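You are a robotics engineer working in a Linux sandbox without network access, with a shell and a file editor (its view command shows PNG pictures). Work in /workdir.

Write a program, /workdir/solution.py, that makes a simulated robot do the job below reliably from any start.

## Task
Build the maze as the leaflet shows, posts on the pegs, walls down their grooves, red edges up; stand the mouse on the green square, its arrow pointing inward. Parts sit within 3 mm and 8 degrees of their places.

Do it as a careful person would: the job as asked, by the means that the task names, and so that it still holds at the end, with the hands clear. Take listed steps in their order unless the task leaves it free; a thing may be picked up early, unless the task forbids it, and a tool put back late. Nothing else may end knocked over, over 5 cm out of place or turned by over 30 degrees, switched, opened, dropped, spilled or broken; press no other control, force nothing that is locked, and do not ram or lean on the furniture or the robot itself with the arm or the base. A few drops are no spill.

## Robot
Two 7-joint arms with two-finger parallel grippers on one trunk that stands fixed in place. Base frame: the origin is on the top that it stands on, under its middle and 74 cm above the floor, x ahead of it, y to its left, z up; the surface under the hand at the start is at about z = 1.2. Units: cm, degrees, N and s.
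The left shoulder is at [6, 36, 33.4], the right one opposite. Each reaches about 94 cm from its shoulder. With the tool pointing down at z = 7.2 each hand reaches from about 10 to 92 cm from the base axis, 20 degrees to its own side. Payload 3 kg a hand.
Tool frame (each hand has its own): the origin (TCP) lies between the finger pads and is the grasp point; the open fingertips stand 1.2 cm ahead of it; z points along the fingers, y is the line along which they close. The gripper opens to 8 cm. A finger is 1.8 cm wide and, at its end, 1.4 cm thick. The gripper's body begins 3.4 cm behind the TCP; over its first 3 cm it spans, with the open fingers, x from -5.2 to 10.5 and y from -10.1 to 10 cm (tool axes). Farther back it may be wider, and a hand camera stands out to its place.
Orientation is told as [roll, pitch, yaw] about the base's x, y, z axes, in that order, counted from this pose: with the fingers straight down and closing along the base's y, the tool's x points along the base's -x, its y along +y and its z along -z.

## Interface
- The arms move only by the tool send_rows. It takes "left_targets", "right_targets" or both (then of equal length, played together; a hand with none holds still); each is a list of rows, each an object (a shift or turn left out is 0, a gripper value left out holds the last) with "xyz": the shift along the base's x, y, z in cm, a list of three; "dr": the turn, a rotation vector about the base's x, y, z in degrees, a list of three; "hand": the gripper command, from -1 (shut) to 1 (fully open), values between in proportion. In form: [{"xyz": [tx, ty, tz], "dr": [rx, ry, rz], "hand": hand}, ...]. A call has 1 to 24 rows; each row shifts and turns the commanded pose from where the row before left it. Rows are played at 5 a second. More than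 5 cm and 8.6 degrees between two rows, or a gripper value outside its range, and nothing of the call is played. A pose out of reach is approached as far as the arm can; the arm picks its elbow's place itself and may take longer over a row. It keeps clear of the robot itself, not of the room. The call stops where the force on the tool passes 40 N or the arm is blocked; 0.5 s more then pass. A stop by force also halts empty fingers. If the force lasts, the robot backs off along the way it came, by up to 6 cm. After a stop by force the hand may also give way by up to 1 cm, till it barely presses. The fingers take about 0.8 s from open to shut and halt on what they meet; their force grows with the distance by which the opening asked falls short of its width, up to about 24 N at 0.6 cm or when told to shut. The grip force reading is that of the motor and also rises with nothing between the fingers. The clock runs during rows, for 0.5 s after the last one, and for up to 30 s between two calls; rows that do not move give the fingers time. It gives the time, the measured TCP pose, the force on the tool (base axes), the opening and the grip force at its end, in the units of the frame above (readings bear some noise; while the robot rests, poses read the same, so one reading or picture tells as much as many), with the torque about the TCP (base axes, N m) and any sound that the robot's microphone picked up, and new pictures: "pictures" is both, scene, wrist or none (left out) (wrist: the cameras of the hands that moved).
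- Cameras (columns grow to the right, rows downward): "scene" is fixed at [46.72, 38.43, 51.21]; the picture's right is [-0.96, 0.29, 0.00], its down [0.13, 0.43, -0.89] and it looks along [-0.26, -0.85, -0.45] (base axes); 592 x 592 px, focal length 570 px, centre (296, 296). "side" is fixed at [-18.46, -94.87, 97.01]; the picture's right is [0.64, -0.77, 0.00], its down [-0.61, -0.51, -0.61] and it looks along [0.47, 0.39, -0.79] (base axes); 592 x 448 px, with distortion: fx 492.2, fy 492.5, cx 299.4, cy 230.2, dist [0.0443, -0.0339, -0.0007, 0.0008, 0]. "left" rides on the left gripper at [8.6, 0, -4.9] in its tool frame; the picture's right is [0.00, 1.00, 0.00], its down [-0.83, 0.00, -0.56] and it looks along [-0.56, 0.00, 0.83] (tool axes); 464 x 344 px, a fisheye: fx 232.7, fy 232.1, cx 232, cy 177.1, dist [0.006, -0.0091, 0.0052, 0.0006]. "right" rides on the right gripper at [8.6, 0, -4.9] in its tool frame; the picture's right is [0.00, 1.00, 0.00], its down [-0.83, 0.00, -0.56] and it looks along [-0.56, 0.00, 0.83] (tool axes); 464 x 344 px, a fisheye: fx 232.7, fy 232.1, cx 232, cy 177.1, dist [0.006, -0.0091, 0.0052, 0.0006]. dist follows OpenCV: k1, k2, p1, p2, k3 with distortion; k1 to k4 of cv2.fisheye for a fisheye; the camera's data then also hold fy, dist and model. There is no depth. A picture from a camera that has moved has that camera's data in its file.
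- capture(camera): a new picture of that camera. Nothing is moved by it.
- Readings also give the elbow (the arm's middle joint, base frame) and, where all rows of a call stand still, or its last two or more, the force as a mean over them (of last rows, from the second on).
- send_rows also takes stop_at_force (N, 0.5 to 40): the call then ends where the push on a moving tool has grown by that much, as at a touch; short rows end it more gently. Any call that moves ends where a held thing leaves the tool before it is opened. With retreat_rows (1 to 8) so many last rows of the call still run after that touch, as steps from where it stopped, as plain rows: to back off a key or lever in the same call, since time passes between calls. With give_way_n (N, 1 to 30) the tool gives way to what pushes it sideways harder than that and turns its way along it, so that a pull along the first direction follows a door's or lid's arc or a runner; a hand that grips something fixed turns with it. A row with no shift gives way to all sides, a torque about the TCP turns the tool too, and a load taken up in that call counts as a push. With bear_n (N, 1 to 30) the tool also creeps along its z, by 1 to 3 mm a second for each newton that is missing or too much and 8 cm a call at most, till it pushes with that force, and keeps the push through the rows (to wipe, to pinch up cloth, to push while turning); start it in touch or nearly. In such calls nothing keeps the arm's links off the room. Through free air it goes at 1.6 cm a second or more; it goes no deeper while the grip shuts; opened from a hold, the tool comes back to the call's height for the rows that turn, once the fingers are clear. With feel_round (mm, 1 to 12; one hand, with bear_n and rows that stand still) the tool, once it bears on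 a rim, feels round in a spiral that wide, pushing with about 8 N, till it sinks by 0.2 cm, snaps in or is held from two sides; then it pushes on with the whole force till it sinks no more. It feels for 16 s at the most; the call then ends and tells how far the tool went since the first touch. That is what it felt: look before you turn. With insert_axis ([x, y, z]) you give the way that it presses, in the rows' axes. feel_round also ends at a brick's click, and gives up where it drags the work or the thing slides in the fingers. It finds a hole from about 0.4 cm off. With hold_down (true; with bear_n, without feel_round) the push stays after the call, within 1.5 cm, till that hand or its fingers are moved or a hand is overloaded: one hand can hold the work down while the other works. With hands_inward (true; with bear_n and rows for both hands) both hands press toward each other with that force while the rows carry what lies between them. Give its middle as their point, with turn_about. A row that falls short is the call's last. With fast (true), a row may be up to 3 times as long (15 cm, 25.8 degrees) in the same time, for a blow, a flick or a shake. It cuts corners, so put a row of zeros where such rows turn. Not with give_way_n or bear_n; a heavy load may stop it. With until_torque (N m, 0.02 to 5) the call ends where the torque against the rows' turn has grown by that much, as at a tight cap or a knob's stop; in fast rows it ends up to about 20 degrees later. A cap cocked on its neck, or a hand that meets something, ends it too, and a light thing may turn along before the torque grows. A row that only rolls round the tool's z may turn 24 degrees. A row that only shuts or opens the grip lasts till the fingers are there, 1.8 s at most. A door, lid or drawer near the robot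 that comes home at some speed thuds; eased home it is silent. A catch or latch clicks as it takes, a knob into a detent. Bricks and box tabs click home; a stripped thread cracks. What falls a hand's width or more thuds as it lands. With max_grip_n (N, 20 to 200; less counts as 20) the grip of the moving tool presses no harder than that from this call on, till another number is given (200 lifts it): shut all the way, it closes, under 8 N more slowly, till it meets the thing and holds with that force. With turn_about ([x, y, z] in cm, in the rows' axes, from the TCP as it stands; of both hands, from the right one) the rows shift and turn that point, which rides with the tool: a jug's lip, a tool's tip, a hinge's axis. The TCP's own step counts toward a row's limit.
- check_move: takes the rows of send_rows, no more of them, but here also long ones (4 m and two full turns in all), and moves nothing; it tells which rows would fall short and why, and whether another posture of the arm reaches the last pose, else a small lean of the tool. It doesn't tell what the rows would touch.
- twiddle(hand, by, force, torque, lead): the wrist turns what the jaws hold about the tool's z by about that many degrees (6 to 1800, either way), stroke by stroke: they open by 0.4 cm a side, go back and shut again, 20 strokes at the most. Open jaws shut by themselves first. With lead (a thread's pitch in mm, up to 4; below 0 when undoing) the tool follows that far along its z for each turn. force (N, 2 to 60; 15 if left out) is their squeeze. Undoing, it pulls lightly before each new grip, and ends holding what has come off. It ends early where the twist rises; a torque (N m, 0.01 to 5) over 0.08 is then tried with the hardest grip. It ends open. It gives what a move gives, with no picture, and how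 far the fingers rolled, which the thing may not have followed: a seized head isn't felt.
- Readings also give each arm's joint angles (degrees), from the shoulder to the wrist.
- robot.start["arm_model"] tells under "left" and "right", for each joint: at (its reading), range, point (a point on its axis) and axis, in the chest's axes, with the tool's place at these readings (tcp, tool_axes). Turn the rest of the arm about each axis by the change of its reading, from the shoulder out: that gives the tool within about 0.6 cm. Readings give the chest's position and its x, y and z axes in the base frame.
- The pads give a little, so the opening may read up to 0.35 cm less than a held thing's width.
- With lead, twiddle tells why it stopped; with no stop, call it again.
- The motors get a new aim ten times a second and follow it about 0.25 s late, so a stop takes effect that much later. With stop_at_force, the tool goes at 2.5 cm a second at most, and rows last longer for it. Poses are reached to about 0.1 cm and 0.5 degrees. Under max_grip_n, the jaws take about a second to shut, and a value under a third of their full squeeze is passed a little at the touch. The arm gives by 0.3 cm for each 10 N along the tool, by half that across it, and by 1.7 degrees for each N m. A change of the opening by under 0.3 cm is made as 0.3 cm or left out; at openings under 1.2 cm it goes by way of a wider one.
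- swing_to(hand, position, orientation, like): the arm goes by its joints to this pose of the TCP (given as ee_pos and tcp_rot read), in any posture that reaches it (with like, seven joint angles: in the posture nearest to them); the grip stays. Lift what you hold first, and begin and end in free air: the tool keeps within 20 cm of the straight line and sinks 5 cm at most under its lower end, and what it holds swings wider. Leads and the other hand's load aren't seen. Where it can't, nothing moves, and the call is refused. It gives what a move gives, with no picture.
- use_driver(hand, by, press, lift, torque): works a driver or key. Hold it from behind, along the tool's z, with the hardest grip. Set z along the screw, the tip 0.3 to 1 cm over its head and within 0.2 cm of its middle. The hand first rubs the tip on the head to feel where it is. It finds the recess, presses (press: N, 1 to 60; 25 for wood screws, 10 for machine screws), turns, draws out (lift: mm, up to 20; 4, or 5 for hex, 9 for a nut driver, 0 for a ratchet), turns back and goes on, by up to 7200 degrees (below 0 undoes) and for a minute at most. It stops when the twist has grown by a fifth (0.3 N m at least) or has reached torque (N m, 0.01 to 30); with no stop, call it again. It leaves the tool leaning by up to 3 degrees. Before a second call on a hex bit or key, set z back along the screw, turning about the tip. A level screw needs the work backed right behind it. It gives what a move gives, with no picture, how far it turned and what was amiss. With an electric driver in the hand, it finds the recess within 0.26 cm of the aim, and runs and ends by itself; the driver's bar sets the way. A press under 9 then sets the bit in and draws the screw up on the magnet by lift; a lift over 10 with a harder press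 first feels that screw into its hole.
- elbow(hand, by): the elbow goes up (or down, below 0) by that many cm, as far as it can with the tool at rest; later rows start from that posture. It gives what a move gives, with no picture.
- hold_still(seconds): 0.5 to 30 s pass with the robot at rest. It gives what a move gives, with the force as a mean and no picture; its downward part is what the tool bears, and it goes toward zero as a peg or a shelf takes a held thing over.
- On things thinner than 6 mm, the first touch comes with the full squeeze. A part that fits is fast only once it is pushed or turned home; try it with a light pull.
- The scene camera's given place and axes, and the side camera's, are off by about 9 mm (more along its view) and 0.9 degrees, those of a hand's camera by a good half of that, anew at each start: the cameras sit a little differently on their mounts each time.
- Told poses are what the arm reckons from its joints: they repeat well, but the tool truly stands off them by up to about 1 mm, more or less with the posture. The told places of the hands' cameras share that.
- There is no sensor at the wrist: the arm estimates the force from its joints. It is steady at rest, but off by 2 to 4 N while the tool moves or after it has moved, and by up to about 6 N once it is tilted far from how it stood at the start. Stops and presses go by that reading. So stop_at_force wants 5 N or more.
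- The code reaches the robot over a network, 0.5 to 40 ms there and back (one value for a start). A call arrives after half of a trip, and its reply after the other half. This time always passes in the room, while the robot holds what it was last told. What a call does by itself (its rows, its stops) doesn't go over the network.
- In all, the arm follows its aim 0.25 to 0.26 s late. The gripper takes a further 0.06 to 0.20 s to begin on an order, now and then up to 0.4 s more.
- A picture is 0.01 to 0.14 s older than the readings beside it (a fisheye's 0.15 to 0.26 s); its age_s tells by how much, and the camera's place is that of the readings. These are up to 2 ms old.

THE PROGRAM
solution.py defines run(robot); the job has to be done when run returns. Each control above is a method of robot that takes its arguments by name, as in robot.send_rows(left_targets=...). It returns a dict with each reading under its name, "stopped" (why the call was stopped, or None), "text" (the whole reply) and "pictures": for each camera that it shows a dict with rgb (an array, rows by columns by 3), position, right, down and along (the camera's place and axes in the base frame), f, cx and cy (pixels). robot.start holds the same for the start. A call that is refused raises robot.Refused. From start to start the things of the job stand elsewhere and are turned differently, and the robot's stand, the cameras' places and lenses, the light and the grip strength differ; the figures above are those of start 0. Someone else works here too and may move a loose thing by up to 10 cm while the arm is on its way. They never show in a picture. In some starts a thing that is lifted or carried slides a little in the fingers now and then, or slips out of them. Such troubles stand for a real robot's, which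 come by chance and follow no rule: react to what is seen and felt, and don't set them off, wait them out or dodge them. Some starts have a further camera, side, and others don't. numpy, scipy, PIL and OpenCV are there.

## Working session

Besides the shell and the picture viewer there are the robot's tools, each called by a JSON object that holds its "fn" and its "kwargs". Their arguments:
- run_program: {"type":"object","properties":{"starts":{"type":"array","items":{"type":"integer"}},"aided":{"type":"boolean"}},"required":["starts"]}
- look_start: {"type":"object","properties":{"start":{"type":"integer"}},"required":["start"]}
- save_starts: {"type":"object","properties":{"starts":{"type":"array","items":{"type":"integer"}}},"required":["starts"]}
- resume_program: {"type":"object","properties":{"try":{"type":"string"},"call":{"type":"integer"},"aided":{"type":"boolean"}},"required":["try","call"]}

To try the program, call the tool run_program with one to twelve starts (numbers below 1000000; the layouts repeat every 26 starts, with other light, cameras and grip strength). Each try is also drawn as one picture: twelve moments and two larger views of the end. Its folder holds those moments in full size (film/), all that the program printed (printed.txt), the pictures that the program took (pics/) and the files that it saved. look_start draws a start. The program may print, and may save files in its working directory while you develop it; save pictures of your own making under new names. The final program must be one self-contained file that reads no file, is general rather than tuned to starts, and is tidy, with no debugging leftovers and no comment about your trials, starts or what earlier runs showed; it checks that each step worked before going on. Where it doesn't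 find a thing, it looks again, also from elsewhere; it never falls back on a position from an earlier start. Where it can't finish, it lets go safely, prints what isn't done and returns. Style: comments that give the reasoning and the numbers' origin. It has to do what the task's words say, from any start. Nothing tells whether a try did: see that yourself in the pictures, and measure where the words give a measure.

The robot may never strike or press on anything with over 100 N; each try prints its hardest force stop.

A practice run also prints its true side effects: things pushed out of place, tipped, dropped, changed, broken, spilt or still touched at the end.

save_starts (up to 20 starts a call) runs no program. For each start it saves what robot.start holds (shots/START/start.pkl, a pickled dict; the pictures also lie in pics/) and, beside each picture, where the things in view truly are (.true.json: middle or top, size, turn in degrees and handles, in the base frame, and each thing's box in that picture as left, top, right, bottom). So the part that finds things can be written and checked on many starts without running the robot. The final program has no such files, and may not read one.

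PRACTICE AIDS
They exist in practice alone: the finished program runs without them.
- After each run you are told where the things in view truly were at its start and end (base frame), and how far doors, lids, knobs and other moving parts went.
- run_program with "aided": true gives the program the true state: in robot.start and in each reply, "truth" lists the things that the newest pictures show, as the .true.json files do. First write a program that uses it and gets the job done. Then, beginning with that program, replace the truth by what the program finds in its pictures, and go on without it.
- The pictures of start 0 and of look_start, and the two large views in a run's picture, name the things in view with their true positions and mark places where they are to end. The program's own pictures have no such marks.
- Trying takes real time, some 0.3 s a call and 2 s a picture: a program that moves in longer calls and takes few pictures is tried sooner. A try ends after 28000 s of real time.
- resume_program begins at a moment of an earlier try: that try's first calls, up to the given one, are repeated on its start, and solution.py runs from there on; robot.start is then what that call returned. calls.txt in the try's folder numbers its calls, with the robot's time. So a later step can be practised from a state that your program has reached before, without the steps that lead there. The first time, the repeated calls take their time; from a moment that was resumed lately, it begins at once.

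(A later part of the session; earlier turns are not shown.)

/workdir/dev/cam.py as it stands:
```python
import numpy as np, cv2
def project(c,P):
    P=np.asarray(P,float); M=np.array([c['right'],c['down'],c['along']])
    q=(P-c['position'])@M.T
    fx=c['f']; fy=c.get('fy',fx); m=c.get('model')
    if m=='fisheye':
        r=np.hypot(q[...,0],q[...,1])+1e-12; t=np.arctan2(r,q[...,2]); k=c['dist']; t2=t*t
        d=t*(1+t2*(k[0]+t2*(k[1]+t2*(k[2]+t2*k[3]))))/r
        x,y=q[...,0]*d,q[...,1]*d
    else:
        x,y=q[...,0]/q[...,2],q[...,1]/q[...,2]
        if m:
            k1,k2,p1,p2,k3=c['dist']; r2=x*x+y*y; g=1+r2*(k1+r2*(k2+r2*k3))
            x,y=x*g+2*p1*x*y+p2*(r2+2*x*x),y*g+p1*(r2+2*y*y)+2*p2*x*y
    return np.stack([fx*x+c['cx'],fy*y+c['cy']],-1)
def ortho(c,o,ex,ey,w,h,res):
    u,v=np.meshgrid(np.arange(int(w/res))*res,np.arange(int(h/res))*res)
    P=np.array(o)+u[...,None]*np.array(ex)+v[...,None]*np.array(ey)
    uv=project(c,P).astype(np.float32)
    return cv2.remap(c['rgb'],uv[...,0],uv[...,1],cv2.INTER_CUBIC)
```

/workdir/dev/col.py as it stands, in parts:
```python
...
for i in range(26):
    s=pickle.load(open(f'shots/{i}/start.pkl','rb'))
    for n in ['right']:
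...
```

View /workdir/view/a.png

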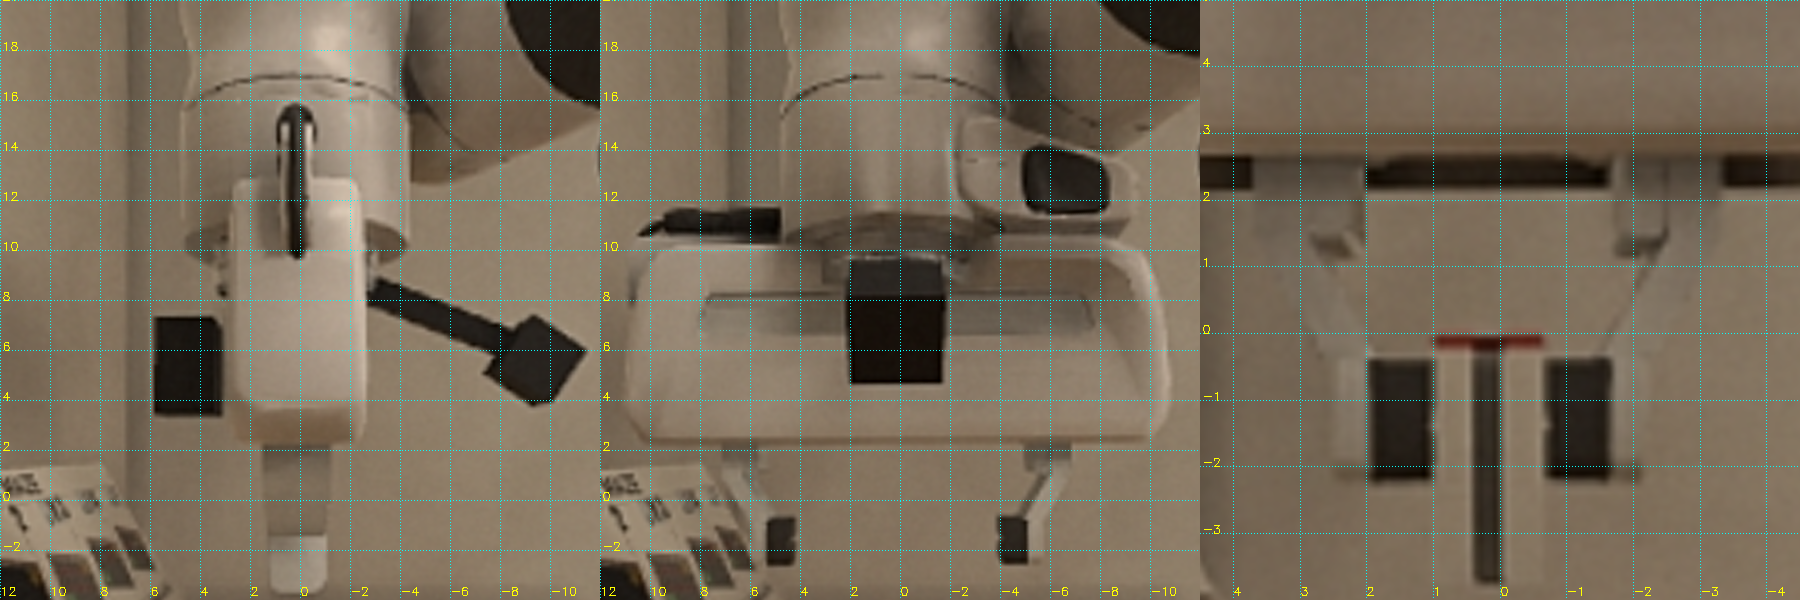

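View /workdir/view/b.png

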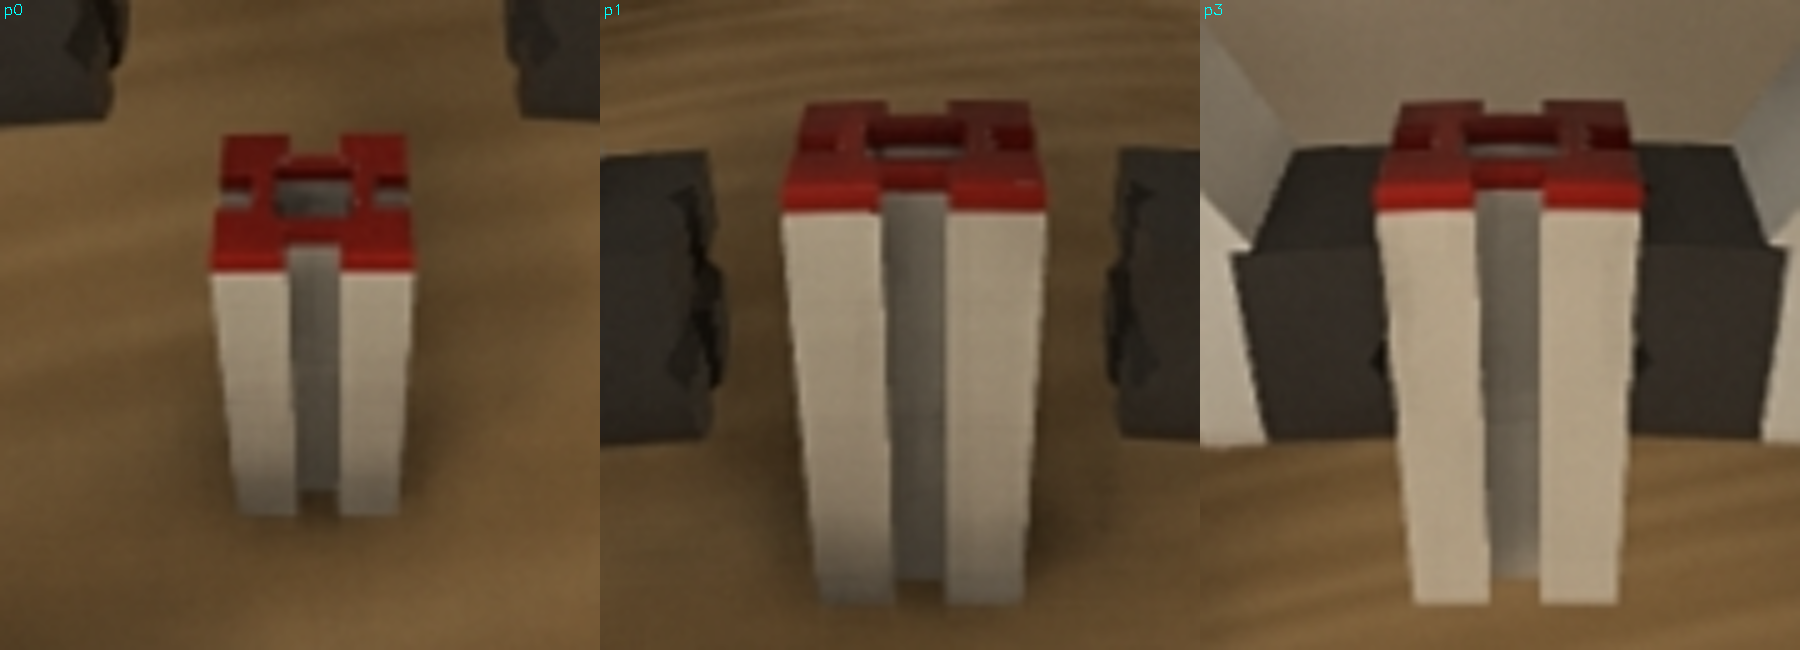

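```bash
cd /workdir && mkdir -p src && cat > src/10_geometry.py <<'E'
import itertools

import cv2
import numpy as np
from scipy.spatial.transform import Rotation


# ---------------------------------------------------------------------------
# Poses: 4 x 4 matrices; lengths in cm, angles in degrees
# ---------------------------------------------------------------------------

def pose(rotation=np.eye(3), place=(0, 0, 0)):
    matrix = np.eye(4)
    matrix[:3, :3], matrix[:3, 3] = rotation, place
    return matrix


def shift(x=0.0, y=0.0, z=0.0):
    return pose(place=(x, y, z))


def turn(axis, angle):
    return pose(Rotation.from_euler(axis, angle, degrees=True).as_matrix())


def inv(matrix):
    return pose(matrix[:3, :3].T, -matrix[:3, :3].T @ matrix[:3, 3])


def apply(matrix, points):
    return np.asarray(points, float) @ matrix[:3, :3].T + matrix[:3, 3]


def twist(six):
    """The pose of a shift (3 numbers) and a rotation vector (3 numbers)."""
    return pose(Rotation.from_rotvec(six[3:], degrees=True).as_matrix(), six[:3])


def untwist(matrix):
    return np.r_[matrix[:3, 3], Rotation.from_matrix(matrix[:3, :3]).as_rotvec(degrees=True)]


def flat(x, y, yaw, z=0.0):
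    """An upright pose."""
    return shift(x, y, z) @ turn('z', yaw)


def yaw_of(matrix):
    return np.degrees(np.arctan2(matrix[1, 0], matrix[0, 0]))


def norm(vector):
    return np.linalg.norm(vector, axis=-1)


def apart(first, second):
    """The level distance between two poses."""
    return norm(first[:2, 3] - second[:2, 3])


DOWN = pose(np.diag([-1.0, 1.0, -1.0]))  # the tool at roll = pitch = yaw = 0


class Boxes:
    """A set of boxes, each given as (pose, lowest corner, highest corner)."""

    def __init__(self, boxes):
        self.list = list(boxes)
        frames = [inv(frame @ pose(place=np.add(low, high) / 2)) for frame, low, high in self.list]
        self.frames = np.reshape(frames, (-1, 4, 4))
        self.half = np.reshape([np.subtract(high, low) / 2 for _, low, high in self.list], (-1, 3))

    def _local(self, points):
        stacked = points @ self.frames[:, :3, :3].reshape(-1, 3).T
        return stacked.reshape(points.shape[:-1] + (-1, 3)) + self.frames[:, :3, 3]

    def distance(self, points):
        """From each point to the nearest box (below 0 inside one)."""
        beyond = np.abs(self._local(points)) - self.half
        signed = norm(np.maximum(beyond, 0)) + np.minimum(beyond.max(-1), 0)
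        return signed.min(-1, initial=np.inf)

    def hide(self, eye, points, grow):
        """Which points lie behind a box; a box that holds the point itself does not count."""
        start, end, half = self._local(eye), self._local(points), self.half + grow
        with np.errstate(divide='ignore', invalid='ignore'):
            first, second = (-half - start) / (end - start), (half - start) / (end - start)
        enter, leave = np.minimum(first, second).max(-1), np.maximum(first, second).min(-1)
        return ((enter < leave) & (leave > 0) & (leave < 1)).any(-1)
E
cat > src/20_kit.py <<'E'


# ---------------------------------------------------------------------------
# The kit, as measured in calibrated close-ups
# ---------------------------------------------------------------------------
# A part's frame lies in the middle of its foot, z up, x along a wall or along
# the mouse's arrow. The board's frame lies on the table under its middle, with
# x away from the open side.

PITCH = 9.6       # from peg to peg
FLOOR = 1.2       # the board's top over the table
HEIGHT = 3.6      # of posts and walls
PEG = (0.25, 2.0)  # half width, height
CAP = {'post': 0.16, 'wall': 0.06}  # how far the red reaches down the sides
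HALF = {'post': (0.8, 0.8), 'wall': (4.25, 0.5), 'mouse': (2.85, 2.3)}  # with tongues and wheels
TALL = {'post': HEIGHT, 'wall': HEIGHT, 'mouse': 2.1}
WALL_BODY = 3.95  # half length of a wall without its tongues
SQUARE = 3.9      # half side of the green and of the chequered square

# The leaflet's steps 2 to 6. A node is (column, row), counted as in its plan
# "from above": column 0 to 4 from the left, row 0 to 3 from the open side.
LEAFLET = [
    [('post', (column, row)) for row in (2, 1) for column in (1, 2, 3)],
    [('wall', (3, 2), (3, 3)), ('wall', (2, 2), (3, 2)), ('wall', (2, 1), (2, 2))],
    [('wall', (1, 1), (1, 2)), ('wall', (1, 0), (1, 1)), ('wall', (3, 1), (4, 1))],
    [('wall', (1, 0), (2, 0)), ('wall', (2, 0), (3, 0)), ('wall', (3, 0), (4, 0))],
    [('mouse', (0.5, 0.5))],
]
# What its step 1 shows as standing already: the rim's posts and three of its sides.
RIM = ([('post', (column, row)) for column in range(5) for row in range(4)
        if column in (0, 4) or row in (0, 3)]
       + [('wall', (column, 3), (column + 1, 3)) for column in range(4)]
       + [('wall', (column, row), (column, row + 1)) for column in (0, 4) for row in range(3)])
GREEN_CELL, CHEQUERED_CELL = (0.5, 0.5), (3.5, 2.5)


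def node(column, row):
    return np.array([(row - 1.5) * PITCH, (2 - column) * PITCH, FLOOR])


def seat(slot):
    """Where the part of a slot stands, in the board's frame."""
    ends = [node(*end) for end in slot[1:]]
    along = ends[-1] - ends[0]
    return pose(place=np.mean(ends, 0)) @ turn('z', np.degrees(np.arctan2(along[1], along[0])))


def box_of(kind, frame):
    half_x, half_y = HALF[kind]
    return frame, (-half_x, -half_y, 0), (half_x, half_y, TALL[kind])


RED, PRINT, PALE = range(3)  # the picture's channels: red, green or yellow, white
X, Y, Z, NONE = *np.eye(3), np.zeros(3)
EDGE = np.dtype([('point', float, 3), ('along', float, 3), ('out', float, 3),
                 ('front', float, 3), ('back', float, 3), ('channel', int)])


def edge(middle, along, offsets, out, front, back, channel):
    """Samples of an edge. The channel's value falls toward out; the edge shows
    where the face with normal front looks at the camera and back does not."""
    return np.array([(middle + offset * along, along, out, front, back, channel)
                     for offset in offsets], EDGE)


def moved(edges, frame):
    result = edges.copy()
    result['point'] = apply(frame, edges['point'])
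    for field in ('along', 'out', 'front', 'back'):
        result[field] = edges[field] @ frame[:3, :3].T
    return result


def sides(kind):
    """A part's four sides: normal, direction, distance, and where to sample
    them, clear of the corners, the grooves and the tongues."""
    for sign in (1, -1):
        if kind == 'post':
            legs = (-0.62, -0.5, -0.38, 0.38, 0.5, 0.62)
            yield sign * X, Y, HALF[kind][0], legs
            yield sign * Y, X, HALF[kind][1], legs
        else:
            yield sign * X, Y, WALL_BODY, (-0.36, -0.3, 0.3, 0.36)
            yield sign * Y, X, HALF[kind][1], np.linspace(-3.6, 3.6, 13)


def cap_edges(kind):
    """The outline of a part's red cap."""
    edges = []
    for normal, along, reach, offsets in sides(kind):
        top = normal * reach + HEIGHT * Z
        edges.append(edge(top, along, offsets, normal + Z, Z, normal, RED))
        edges.append(edge(top - CAP[kind] * Z, along, offsets, normal - Z, normal, NONE, RED))
    return np.concatenate(edges)


def body_edges(kind):
    """The outline of a part's white body: its foot and its upright corners."""
    edges = []
    for normal, along, reach, offsets in sides(kind):
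        edges.append(edge(normal * reach, along, offsets, normal - Z, normal, NONE, PALE))
        width = WALL_BODY if kind == 'wall' and along is X else HALF[kind][1]
        for side in (along, -along):
            edges.append(edge(normal * reach + side * width, Z, np.linspace(0.3, 3.0, 7),
                              normal + side, normal, side, PALE))
    return np.concatenate(edges)


def square_edges(middle, half, count):
    offsets = np.linspace(0.3 - half, half - 0.3, count)
    return [edge(middle + out * half, np.cross(Z, out), offsets, out, Z, NONE, PRINT)
            for out in (X, -X, Y, -Y)]


def board_edges():
    """The edges that are fixed to the board: the rim's caps and the printed squares."""
    edges = [moved(cap_edges(slot[0]), seat(slot)) for slot in RIM]
    edges += square_edges(node(*GREEN_CELL), SQUARE, 12)
    for i, j in itertools.product(range(4), repeat=2):
        if (i + j) % 2 == 0:
            middle = node(*CHEQUERED_CELL) + np.array([i - 1.5, j - 1.5, 0]) * SQUARE / 2
            edges += square_edges(middle, SQUARE / 4, 3)
    return np.concatenate(edges)


CAP_EDGES = {kind: cap_edges(kind) for kind in CAP}
BODY_EDGES = {kind: body_edges(kind) for kind in CAP}
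BOARD_EDGES = board_edges()
E
cat > src/30_view.py <<'E'


# ---------------------------------------------------------------------------
# Pictures of a hand's camera, and fitting edges to them
# ---------------------------------------------------------------------------

def camera_pose(picture):
    axes = np.array([picture['right'], picture['down'], picture['along']]).T
    return pose(Rotation.from_matrix(axes).as_matrix(), picture['position'])


def tint(rgb):
    """A channel that is 0 on wood and on all greys, high on red, low on green and yellow.

    Wood and greys span a plane in colour space, about 1.12 R - 2 G + 0.91 B = 0.
    It is fitted anew to follow the colour cast, and held near that by a weak pull."""
    usual = np.array([1.12, -2.0, 0.91]) / norm(np.array([1.12, -2.0, 0.91]))
    colours, normal = rgb[::3, ::3].reshape(-1, 3).astype(float), usual
    for _ in range(6):
        weight = 1 / (1 + (colours @ normal / 2.5) ** 2) ** 2
        moment = (colours.T * weight) @ colours + 2e4 * (np.eye(3) - np.outer(usual, usual))
        normal = np.linalg.eigh(moment)[1][:, 0]
    return (rgb @ (normal * -2 / normal[1])).astype(np.float32)


class View:
    """A fisheye picture with the pose of the tool that took it."""

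    def __init__(self, picture, tool, mount, opening):
        self.rgb, self.tool, self.mount, self.opening = picture['rgb'], tool, mount, opening
        self.focal = np.array([picture['f'], picture['fy']])
        self.centre = np.array([picture['cx'], picture['cy']])
        self.lens = np.r_[picture['dist'][::-1], 1]
        red = tint(self.rgb)
        self.channels = {RED: red, PRINT: -red, PALE: self.rgb[..., 2].astype(np.float32)}
        # The image circle leaves the corners black.
        self.lit = cv2.erode(cv2.morphologyEx((self.rgb.max(2) > 6).astype(np.uint8), cv2.MORPH_CLOSE,
                                              np.ones((9, 9))), np.ones((7, 7)))

    @property
    def camera(self):
        return self.tool @ self.mount

    def pixels(self, points):
        """Where points, given in the camera's frame, show."""
        across = np.hypot(points[..., 0], points[..., 1]) + 1e-12
        angle = np.arctan2(across, points[..., 2])
        bent = angle * np.polyval(self.lens, np.minimum(angle, 1.3) ** 2) / across
        return points[..., :2] * bent[..., None] * self.focal + self.centre

    def project(self, points):
        return self.pixels(apply(inv(self.camera), points))

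    @staticmethod
    def sample(image, pixels):
        pixels = pixels.astype(np.float32)
        return cv2.remap(image, pixels[..., 0], pixels[..., 1], cv2.INTER_LINEAR)

    def fingers(self):
        """The fingers as boxes; they thicken from 1.4 cm at the pad to 2.6 cm at the root."""
        return [(self.tool @ turn('z', side), (-1.0, self.opening / 2, low), (1.0, self.opening / 2 + thick, high))
                for side in (0, 180) for low, high, thick in ((-0.6, 1.2, 1.4), (-3.4, -0.6, 2.6))]

    def trace(self, edges, frame, reach, blockers=()):
        """Looks for the edges of a thing at frame, up to reach pixels to either side.

        Returns the samples found, as (points in the thing's frame, pixels, normals
        in the picture), and how many should have shown."""
        to_camera = inv(self.camera) @ frame
        seen = moved(edges, to_camera)
        points = seen['point']
        keep = ((points * seen['front']).sum(1) < 0) & ((points * seen['back']).sum(1) >= 0) & (points[:, 2] > 0)
        keep &= ~Boxes(self.fingers() + list(blockers)).hide(self.camera[:3, 3], apply(frame, edges['point']), 0.12)
        at = self.pixels(points)
        along = self.pixels(points + 0.01 * seen['along']) - at
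        normal = np.c_[-along[:, 1], along[:, 0]] / (norm(along)[:, None] + 1e-12)
        normal *= np.sign(((self.pixels(points + 0.01 * seen['out']) - at) * normal).sum(1))[:, None]
        steps = np.arange(-reach - 2, reach + 2.01, 0.25)
        lines = at[:, None] + steps[:, None] * normal[:, None]
        keep &= self.sample(self.lit, lines).all(1)
        if not keep.any():
            return (np.zeros((0, 3)), np.zeros((0, 2)), np.zeros((0, 2))), 0
        edges, at, normal, lines = edges[keep], at[keep], normal[keep], lines[keep]
        profile = np.choose(edges['channel'][:, None],
                            [self.sample(self.channels[key], lines) for key in (RED, PRINT, PALE)])
        # The steepest fall, nearer ones preferred; then the centre of the fall round it.
        fall, middles = np.maximum(-np.diff(profile), 0), (steps[1:] + steps[:-1]) / 2
        smooth = cv2.GaussianBlur(fall, (9, 1), 2) * np.exp(-0.5 * (middles / reach) ** 2)
        found = middles[np.where(np.abs(middles) <= reach, smooth, 0).argmax(1)]
        for _ in range(3):
            weight = fall * np.clip(4.5 - 2 * np.abs(middles - found[:, None]), 0, 1)
            found = (weight * middles).sum(1) / (weight.sum(1) + 1e-6)
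        # The grain is under 2 grey levels; the kit's edges fall by 30 and more.
        good = (weight.sum(1) > 16) & (np.abs(found) < reach)
        return (edges['point'][good], (at + found[:, None] * normal)[good], normal[good]), len(edges)

    def misses(self, traced, to_camera):
        """By how many pixels the traced samples miss, with the thing at this pose in the camera's frame."""
        points, pixels, normals = traced
        return ((self.pixels(apply(to_camera, points)) - pixels) * normals).sum(1)


def solve(misses, start, spread, scale):
    """Robust least squares: misses(x) in pixels, good to about scale; x is
    expected within spread of 0."""
    x, spread = np.array(start, float), np.asarray(spread, float)
    for _ in range(5):
        miss = misses(x)
        slope = np.array([(misses(x + step) - miss) / 1e-3 for step in np.eye(len(x)) * 1e-3])
        weight = 1 / (1 + (miss / scale) ** 2) ** 2 / scale ** 2
        x -= np.linalg.solve((slope * weight) @ slope.T + np.diag(spread ** -2.0),
                             (slope * weight) @ miss + x / spread ** 2)
    return x


def fit(view, edges, frame, spread, reaches, blockers=()):
    """Moves a thing from frame, by about spread at the most along and about its
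    own axes, till its edges meet the picture's. Returns its pose and the share
    of the edge samples that then lie within 0.7 pixels."""
    to_camera, x = inv(view.camera) @ frame, np.zeros(6)
    for reach in reaches:
        traced, due = view.trace(edges, frame @ twist(x), reach, blockers)
        x = solve(lambda x: view.misses(traced, to_camera @ twist(x)), x, spread, max(0.4, reach / 2.5))
    hits = np.abs(view.misses(traced, to_camera @ twist(x))) < 0.7
    return frame @ twist(x), hits.sum() / max(due, 8)
E
cat > dev/lib.py <<'E'
import glob, pickle, numpy as np
from PIL import Image
def load(upto='99'):
    g={}
    exec(compile(''.join(open(f).read() for f in sorted(glob.glob('/workdir/src/*.py')) if f.split('/')[-1][:2]<=upto),'sol','exec'),g)
    return g
E
cat > dev/geo3.py <<'E'
import sys; sys.path.insert(0,'dev')
from lib import *
G=load('30'); globals().update(G)
from scipy.optimize import least_squares
R='runs/005_start0/'
D=[pickle.load(open(R+f's{n}.pkl','rb')) for n in [10,11,0,1,12,2,3,13,14,8,4,7,9,5]]
M0=pose(np.array([[0,1,0],[-.8277,0,-.5612],[-.5612,0,.8277]]).T,[8.58,0.09,-4.86]); M0[:3,:3]=Rotation.from_matrix(M0[:3,:3]).as_matrix()
M=M0@twist([-0.129,0.384,1.428,-0.06,-0.13,0.1])
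V=[View(d['pic'],camera_pose(d['pic'])@inv(M0),M,8) for d in D]
B=flat(36.379,-48.653,0)
blk=[box_of(s[0],B@seat(s)) for s in RIM]
for v in V:
    F,q=fit(v,BOARD_EDGES,B,[.2,.2,.2,.2,.2,.2],(3,2,2),blk); v.F=F
# geometry by linearised parameter changes
def build(g):
    G['PITCH'],G['HEIGHT'],G['SQUARE'],G['WALL_BODY']=g[0],g[1],g[2],g[3]
    G['CAP']={'post':g[4],'wall':g[5]}; G['HALF']={'post':(g[6],g[6]),'wall':(4.25,g[7])}
    return G['board_edges']()
g0=np.array([9.6,3.6,3.9,3.95,.16,.06,.8,.5]); E0=build(g0)
J=np.array([(build(g0+e*.01)['point']-E0['point'])/.01 for e in np.eye(8)]); build(g0)
key={tuple(np.round(p,4)):i for i,p in enumerate(E0['point'])}
obs=[]
for v in V:
    (P,px,n),due=v.trace(E0,v.F,2,blk); idx=np.array([key[tuple(np.round(p,4))] for p in P]); obs.append((idx,px,n))
def res(x,raw=False):
    P=E0['point']+np.tensordot(x[:8],J,1); r=[]
    for k,(v,(idx,px,n)) in enumerate(zip(V,obs)):
        r.append(v.misses((P[idx],px,n),inv(v.tool@M@twist(x[10:16]))@B@twist(np.r_[x[16:18],0,0,0,x[18]])@twist(x[19+6*k:25+6*k]))+x[8+E0['channel'][idx]])
    if raw: return r
    r=np.concatenate(r); r=np.sign(r)*np.sqrt(np.log1p((r/.3)**2))
    return np.r_[r,x[19:]/np.tile([.03,.03,.03,.05,.05,.05],len(V))]
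x=least_squares(res,np.zeros(19+6*len(V)),x_scale='jac',max_nfev=15).x
print(dict(zip('pitch height square wbody pcap wcap phalf whalf'.split(),np.round(g0+x[:8],3).tolist())),'bias px',x[8:10].round(3))
print(x[10:19].round(3))
for k,r in enumerate(res(x,True)): print(len(r),np.median(np.abs(r)).round(3),x[19+6*k:25+6*k].round(3))
E
python3 dev/geo3.py
```

```text
{'pitch': 9.607, 'height': 3.62, 'square': 3.917, 'wbody': 3.832, 'pcap': 0.172, 'wcap': 0.153, 'phalf': 0.781, 'whalf': 0.484} bias px [-0.161 -0.078]
[ 0.002 -0.005 -0.012 -0.01   0.002 -0.019  0.    -0.009  0.013]
687 0.116 [-0.017 -0.036  0.     0.008 -0.022  0.023]
604 0.147 [ 0.007  0.002  0.001  0.045 -0.023  0.026]
595 0.141 [-0.017  0.026 -0.02   0.024  0.052 -0.016]
442 0.132 [ 0.001  0.006  0.016  0.019  0.028 -0.026]
492 0.125 [-0.031  0.013 -0.01   0.085  0.073 -0.017]
637 0.159 [-0.012  0.009  0.015 -0.008  0.068 -0.014]
315 0.145 [ 0.014 -0.025  0.033  0.041  0.1   -0.051]
273 0.133 [ 0.007  0.02   0.018  0.047  0.047 -0.001]
256 0.161 [ 0.02  -0.004 -0.01   0.079  0.067  0.061]
288 0.249 [-0.019  0.006 -0.004  0.034  0.121 -0.038]
293 0.133 [-0.003  0.005 -0.055 -0.008  0.008 -0.012]
234 0.135 [ 0.037 -0.015 -0.018  0.046  0.056  0.036]
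203 0.144 [ 0.016 -0.006  0.019  0.004  0.051 -0.022]
199 0.174 [-0.002  0.001  0.017 -0.024  0.03   0.049]
```

```bash
cd /workdir && cat > dev/o3.py <<'E'
import sys; sys.path.insert(0,'dev')
from cam import *
import pickle
from PIL import Image
def g(im,res,x0,z0,step):
    im=im.copy()
    for k in range(-120,120,step):
        u=int((x0-k)/res); v=int((z0-k)/res)
        if 0<=u<im.shape[1]: im[::3,u]=(0,255,255); cv2.putText(im,str(k),(u,im.shape[0]-5),0,.4,(255,255,0))
        if 0<=v<im.shape[0]: im[v,::3]=(0,255,255); cv2.putText(im,str(k),(2,v),0,.4,(255,255,0))
    return im
S=lambda i,n: pickle.load(open(f'shots/{i}/start.pkl','rb'))['pictures'][n]
h0=pickle.load(open('runs/006_start0/h0.pkl','rb'))['pic']
a=g(ortho(h0,[80,-27.5,35],[-1,0,0],[0,0,-1],40,40,0.1),.1,80,35,5)
b=g(ortho(S(0,'scene'),[22,-36,38],[-1,0,0],[0,0,-1],40,40,0.1),.1,22,38,5)
c=g(ortho(S(4,'scene'),[20,0,38],[-1,0,0],[0,0,-1],40,40,0.1),.1,20,38,5)
d=g(ortho(S(4,'scene'),[80,2,35],[-1,0,0],[0,0,-1],40,40,0.1),.1,80,35,5)
e=g(ortho(S(1,'side'),[25,20,0],[0,-1,0],[-1,0,0],80,40,0.1),.1,20,25,5)
f=g(ortho(S(24,'side'),[80,-10,0],[0,-1,0],[-1,0,0],120,60,0.15),.15,-10,80,10)
Image.fromarray(np.vstack([np.hstack([a,b,c,d]),np.hstack([e,f])])).save('view/a.png')
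E
python3 dev/o3.py
```

```text
(no output)
```

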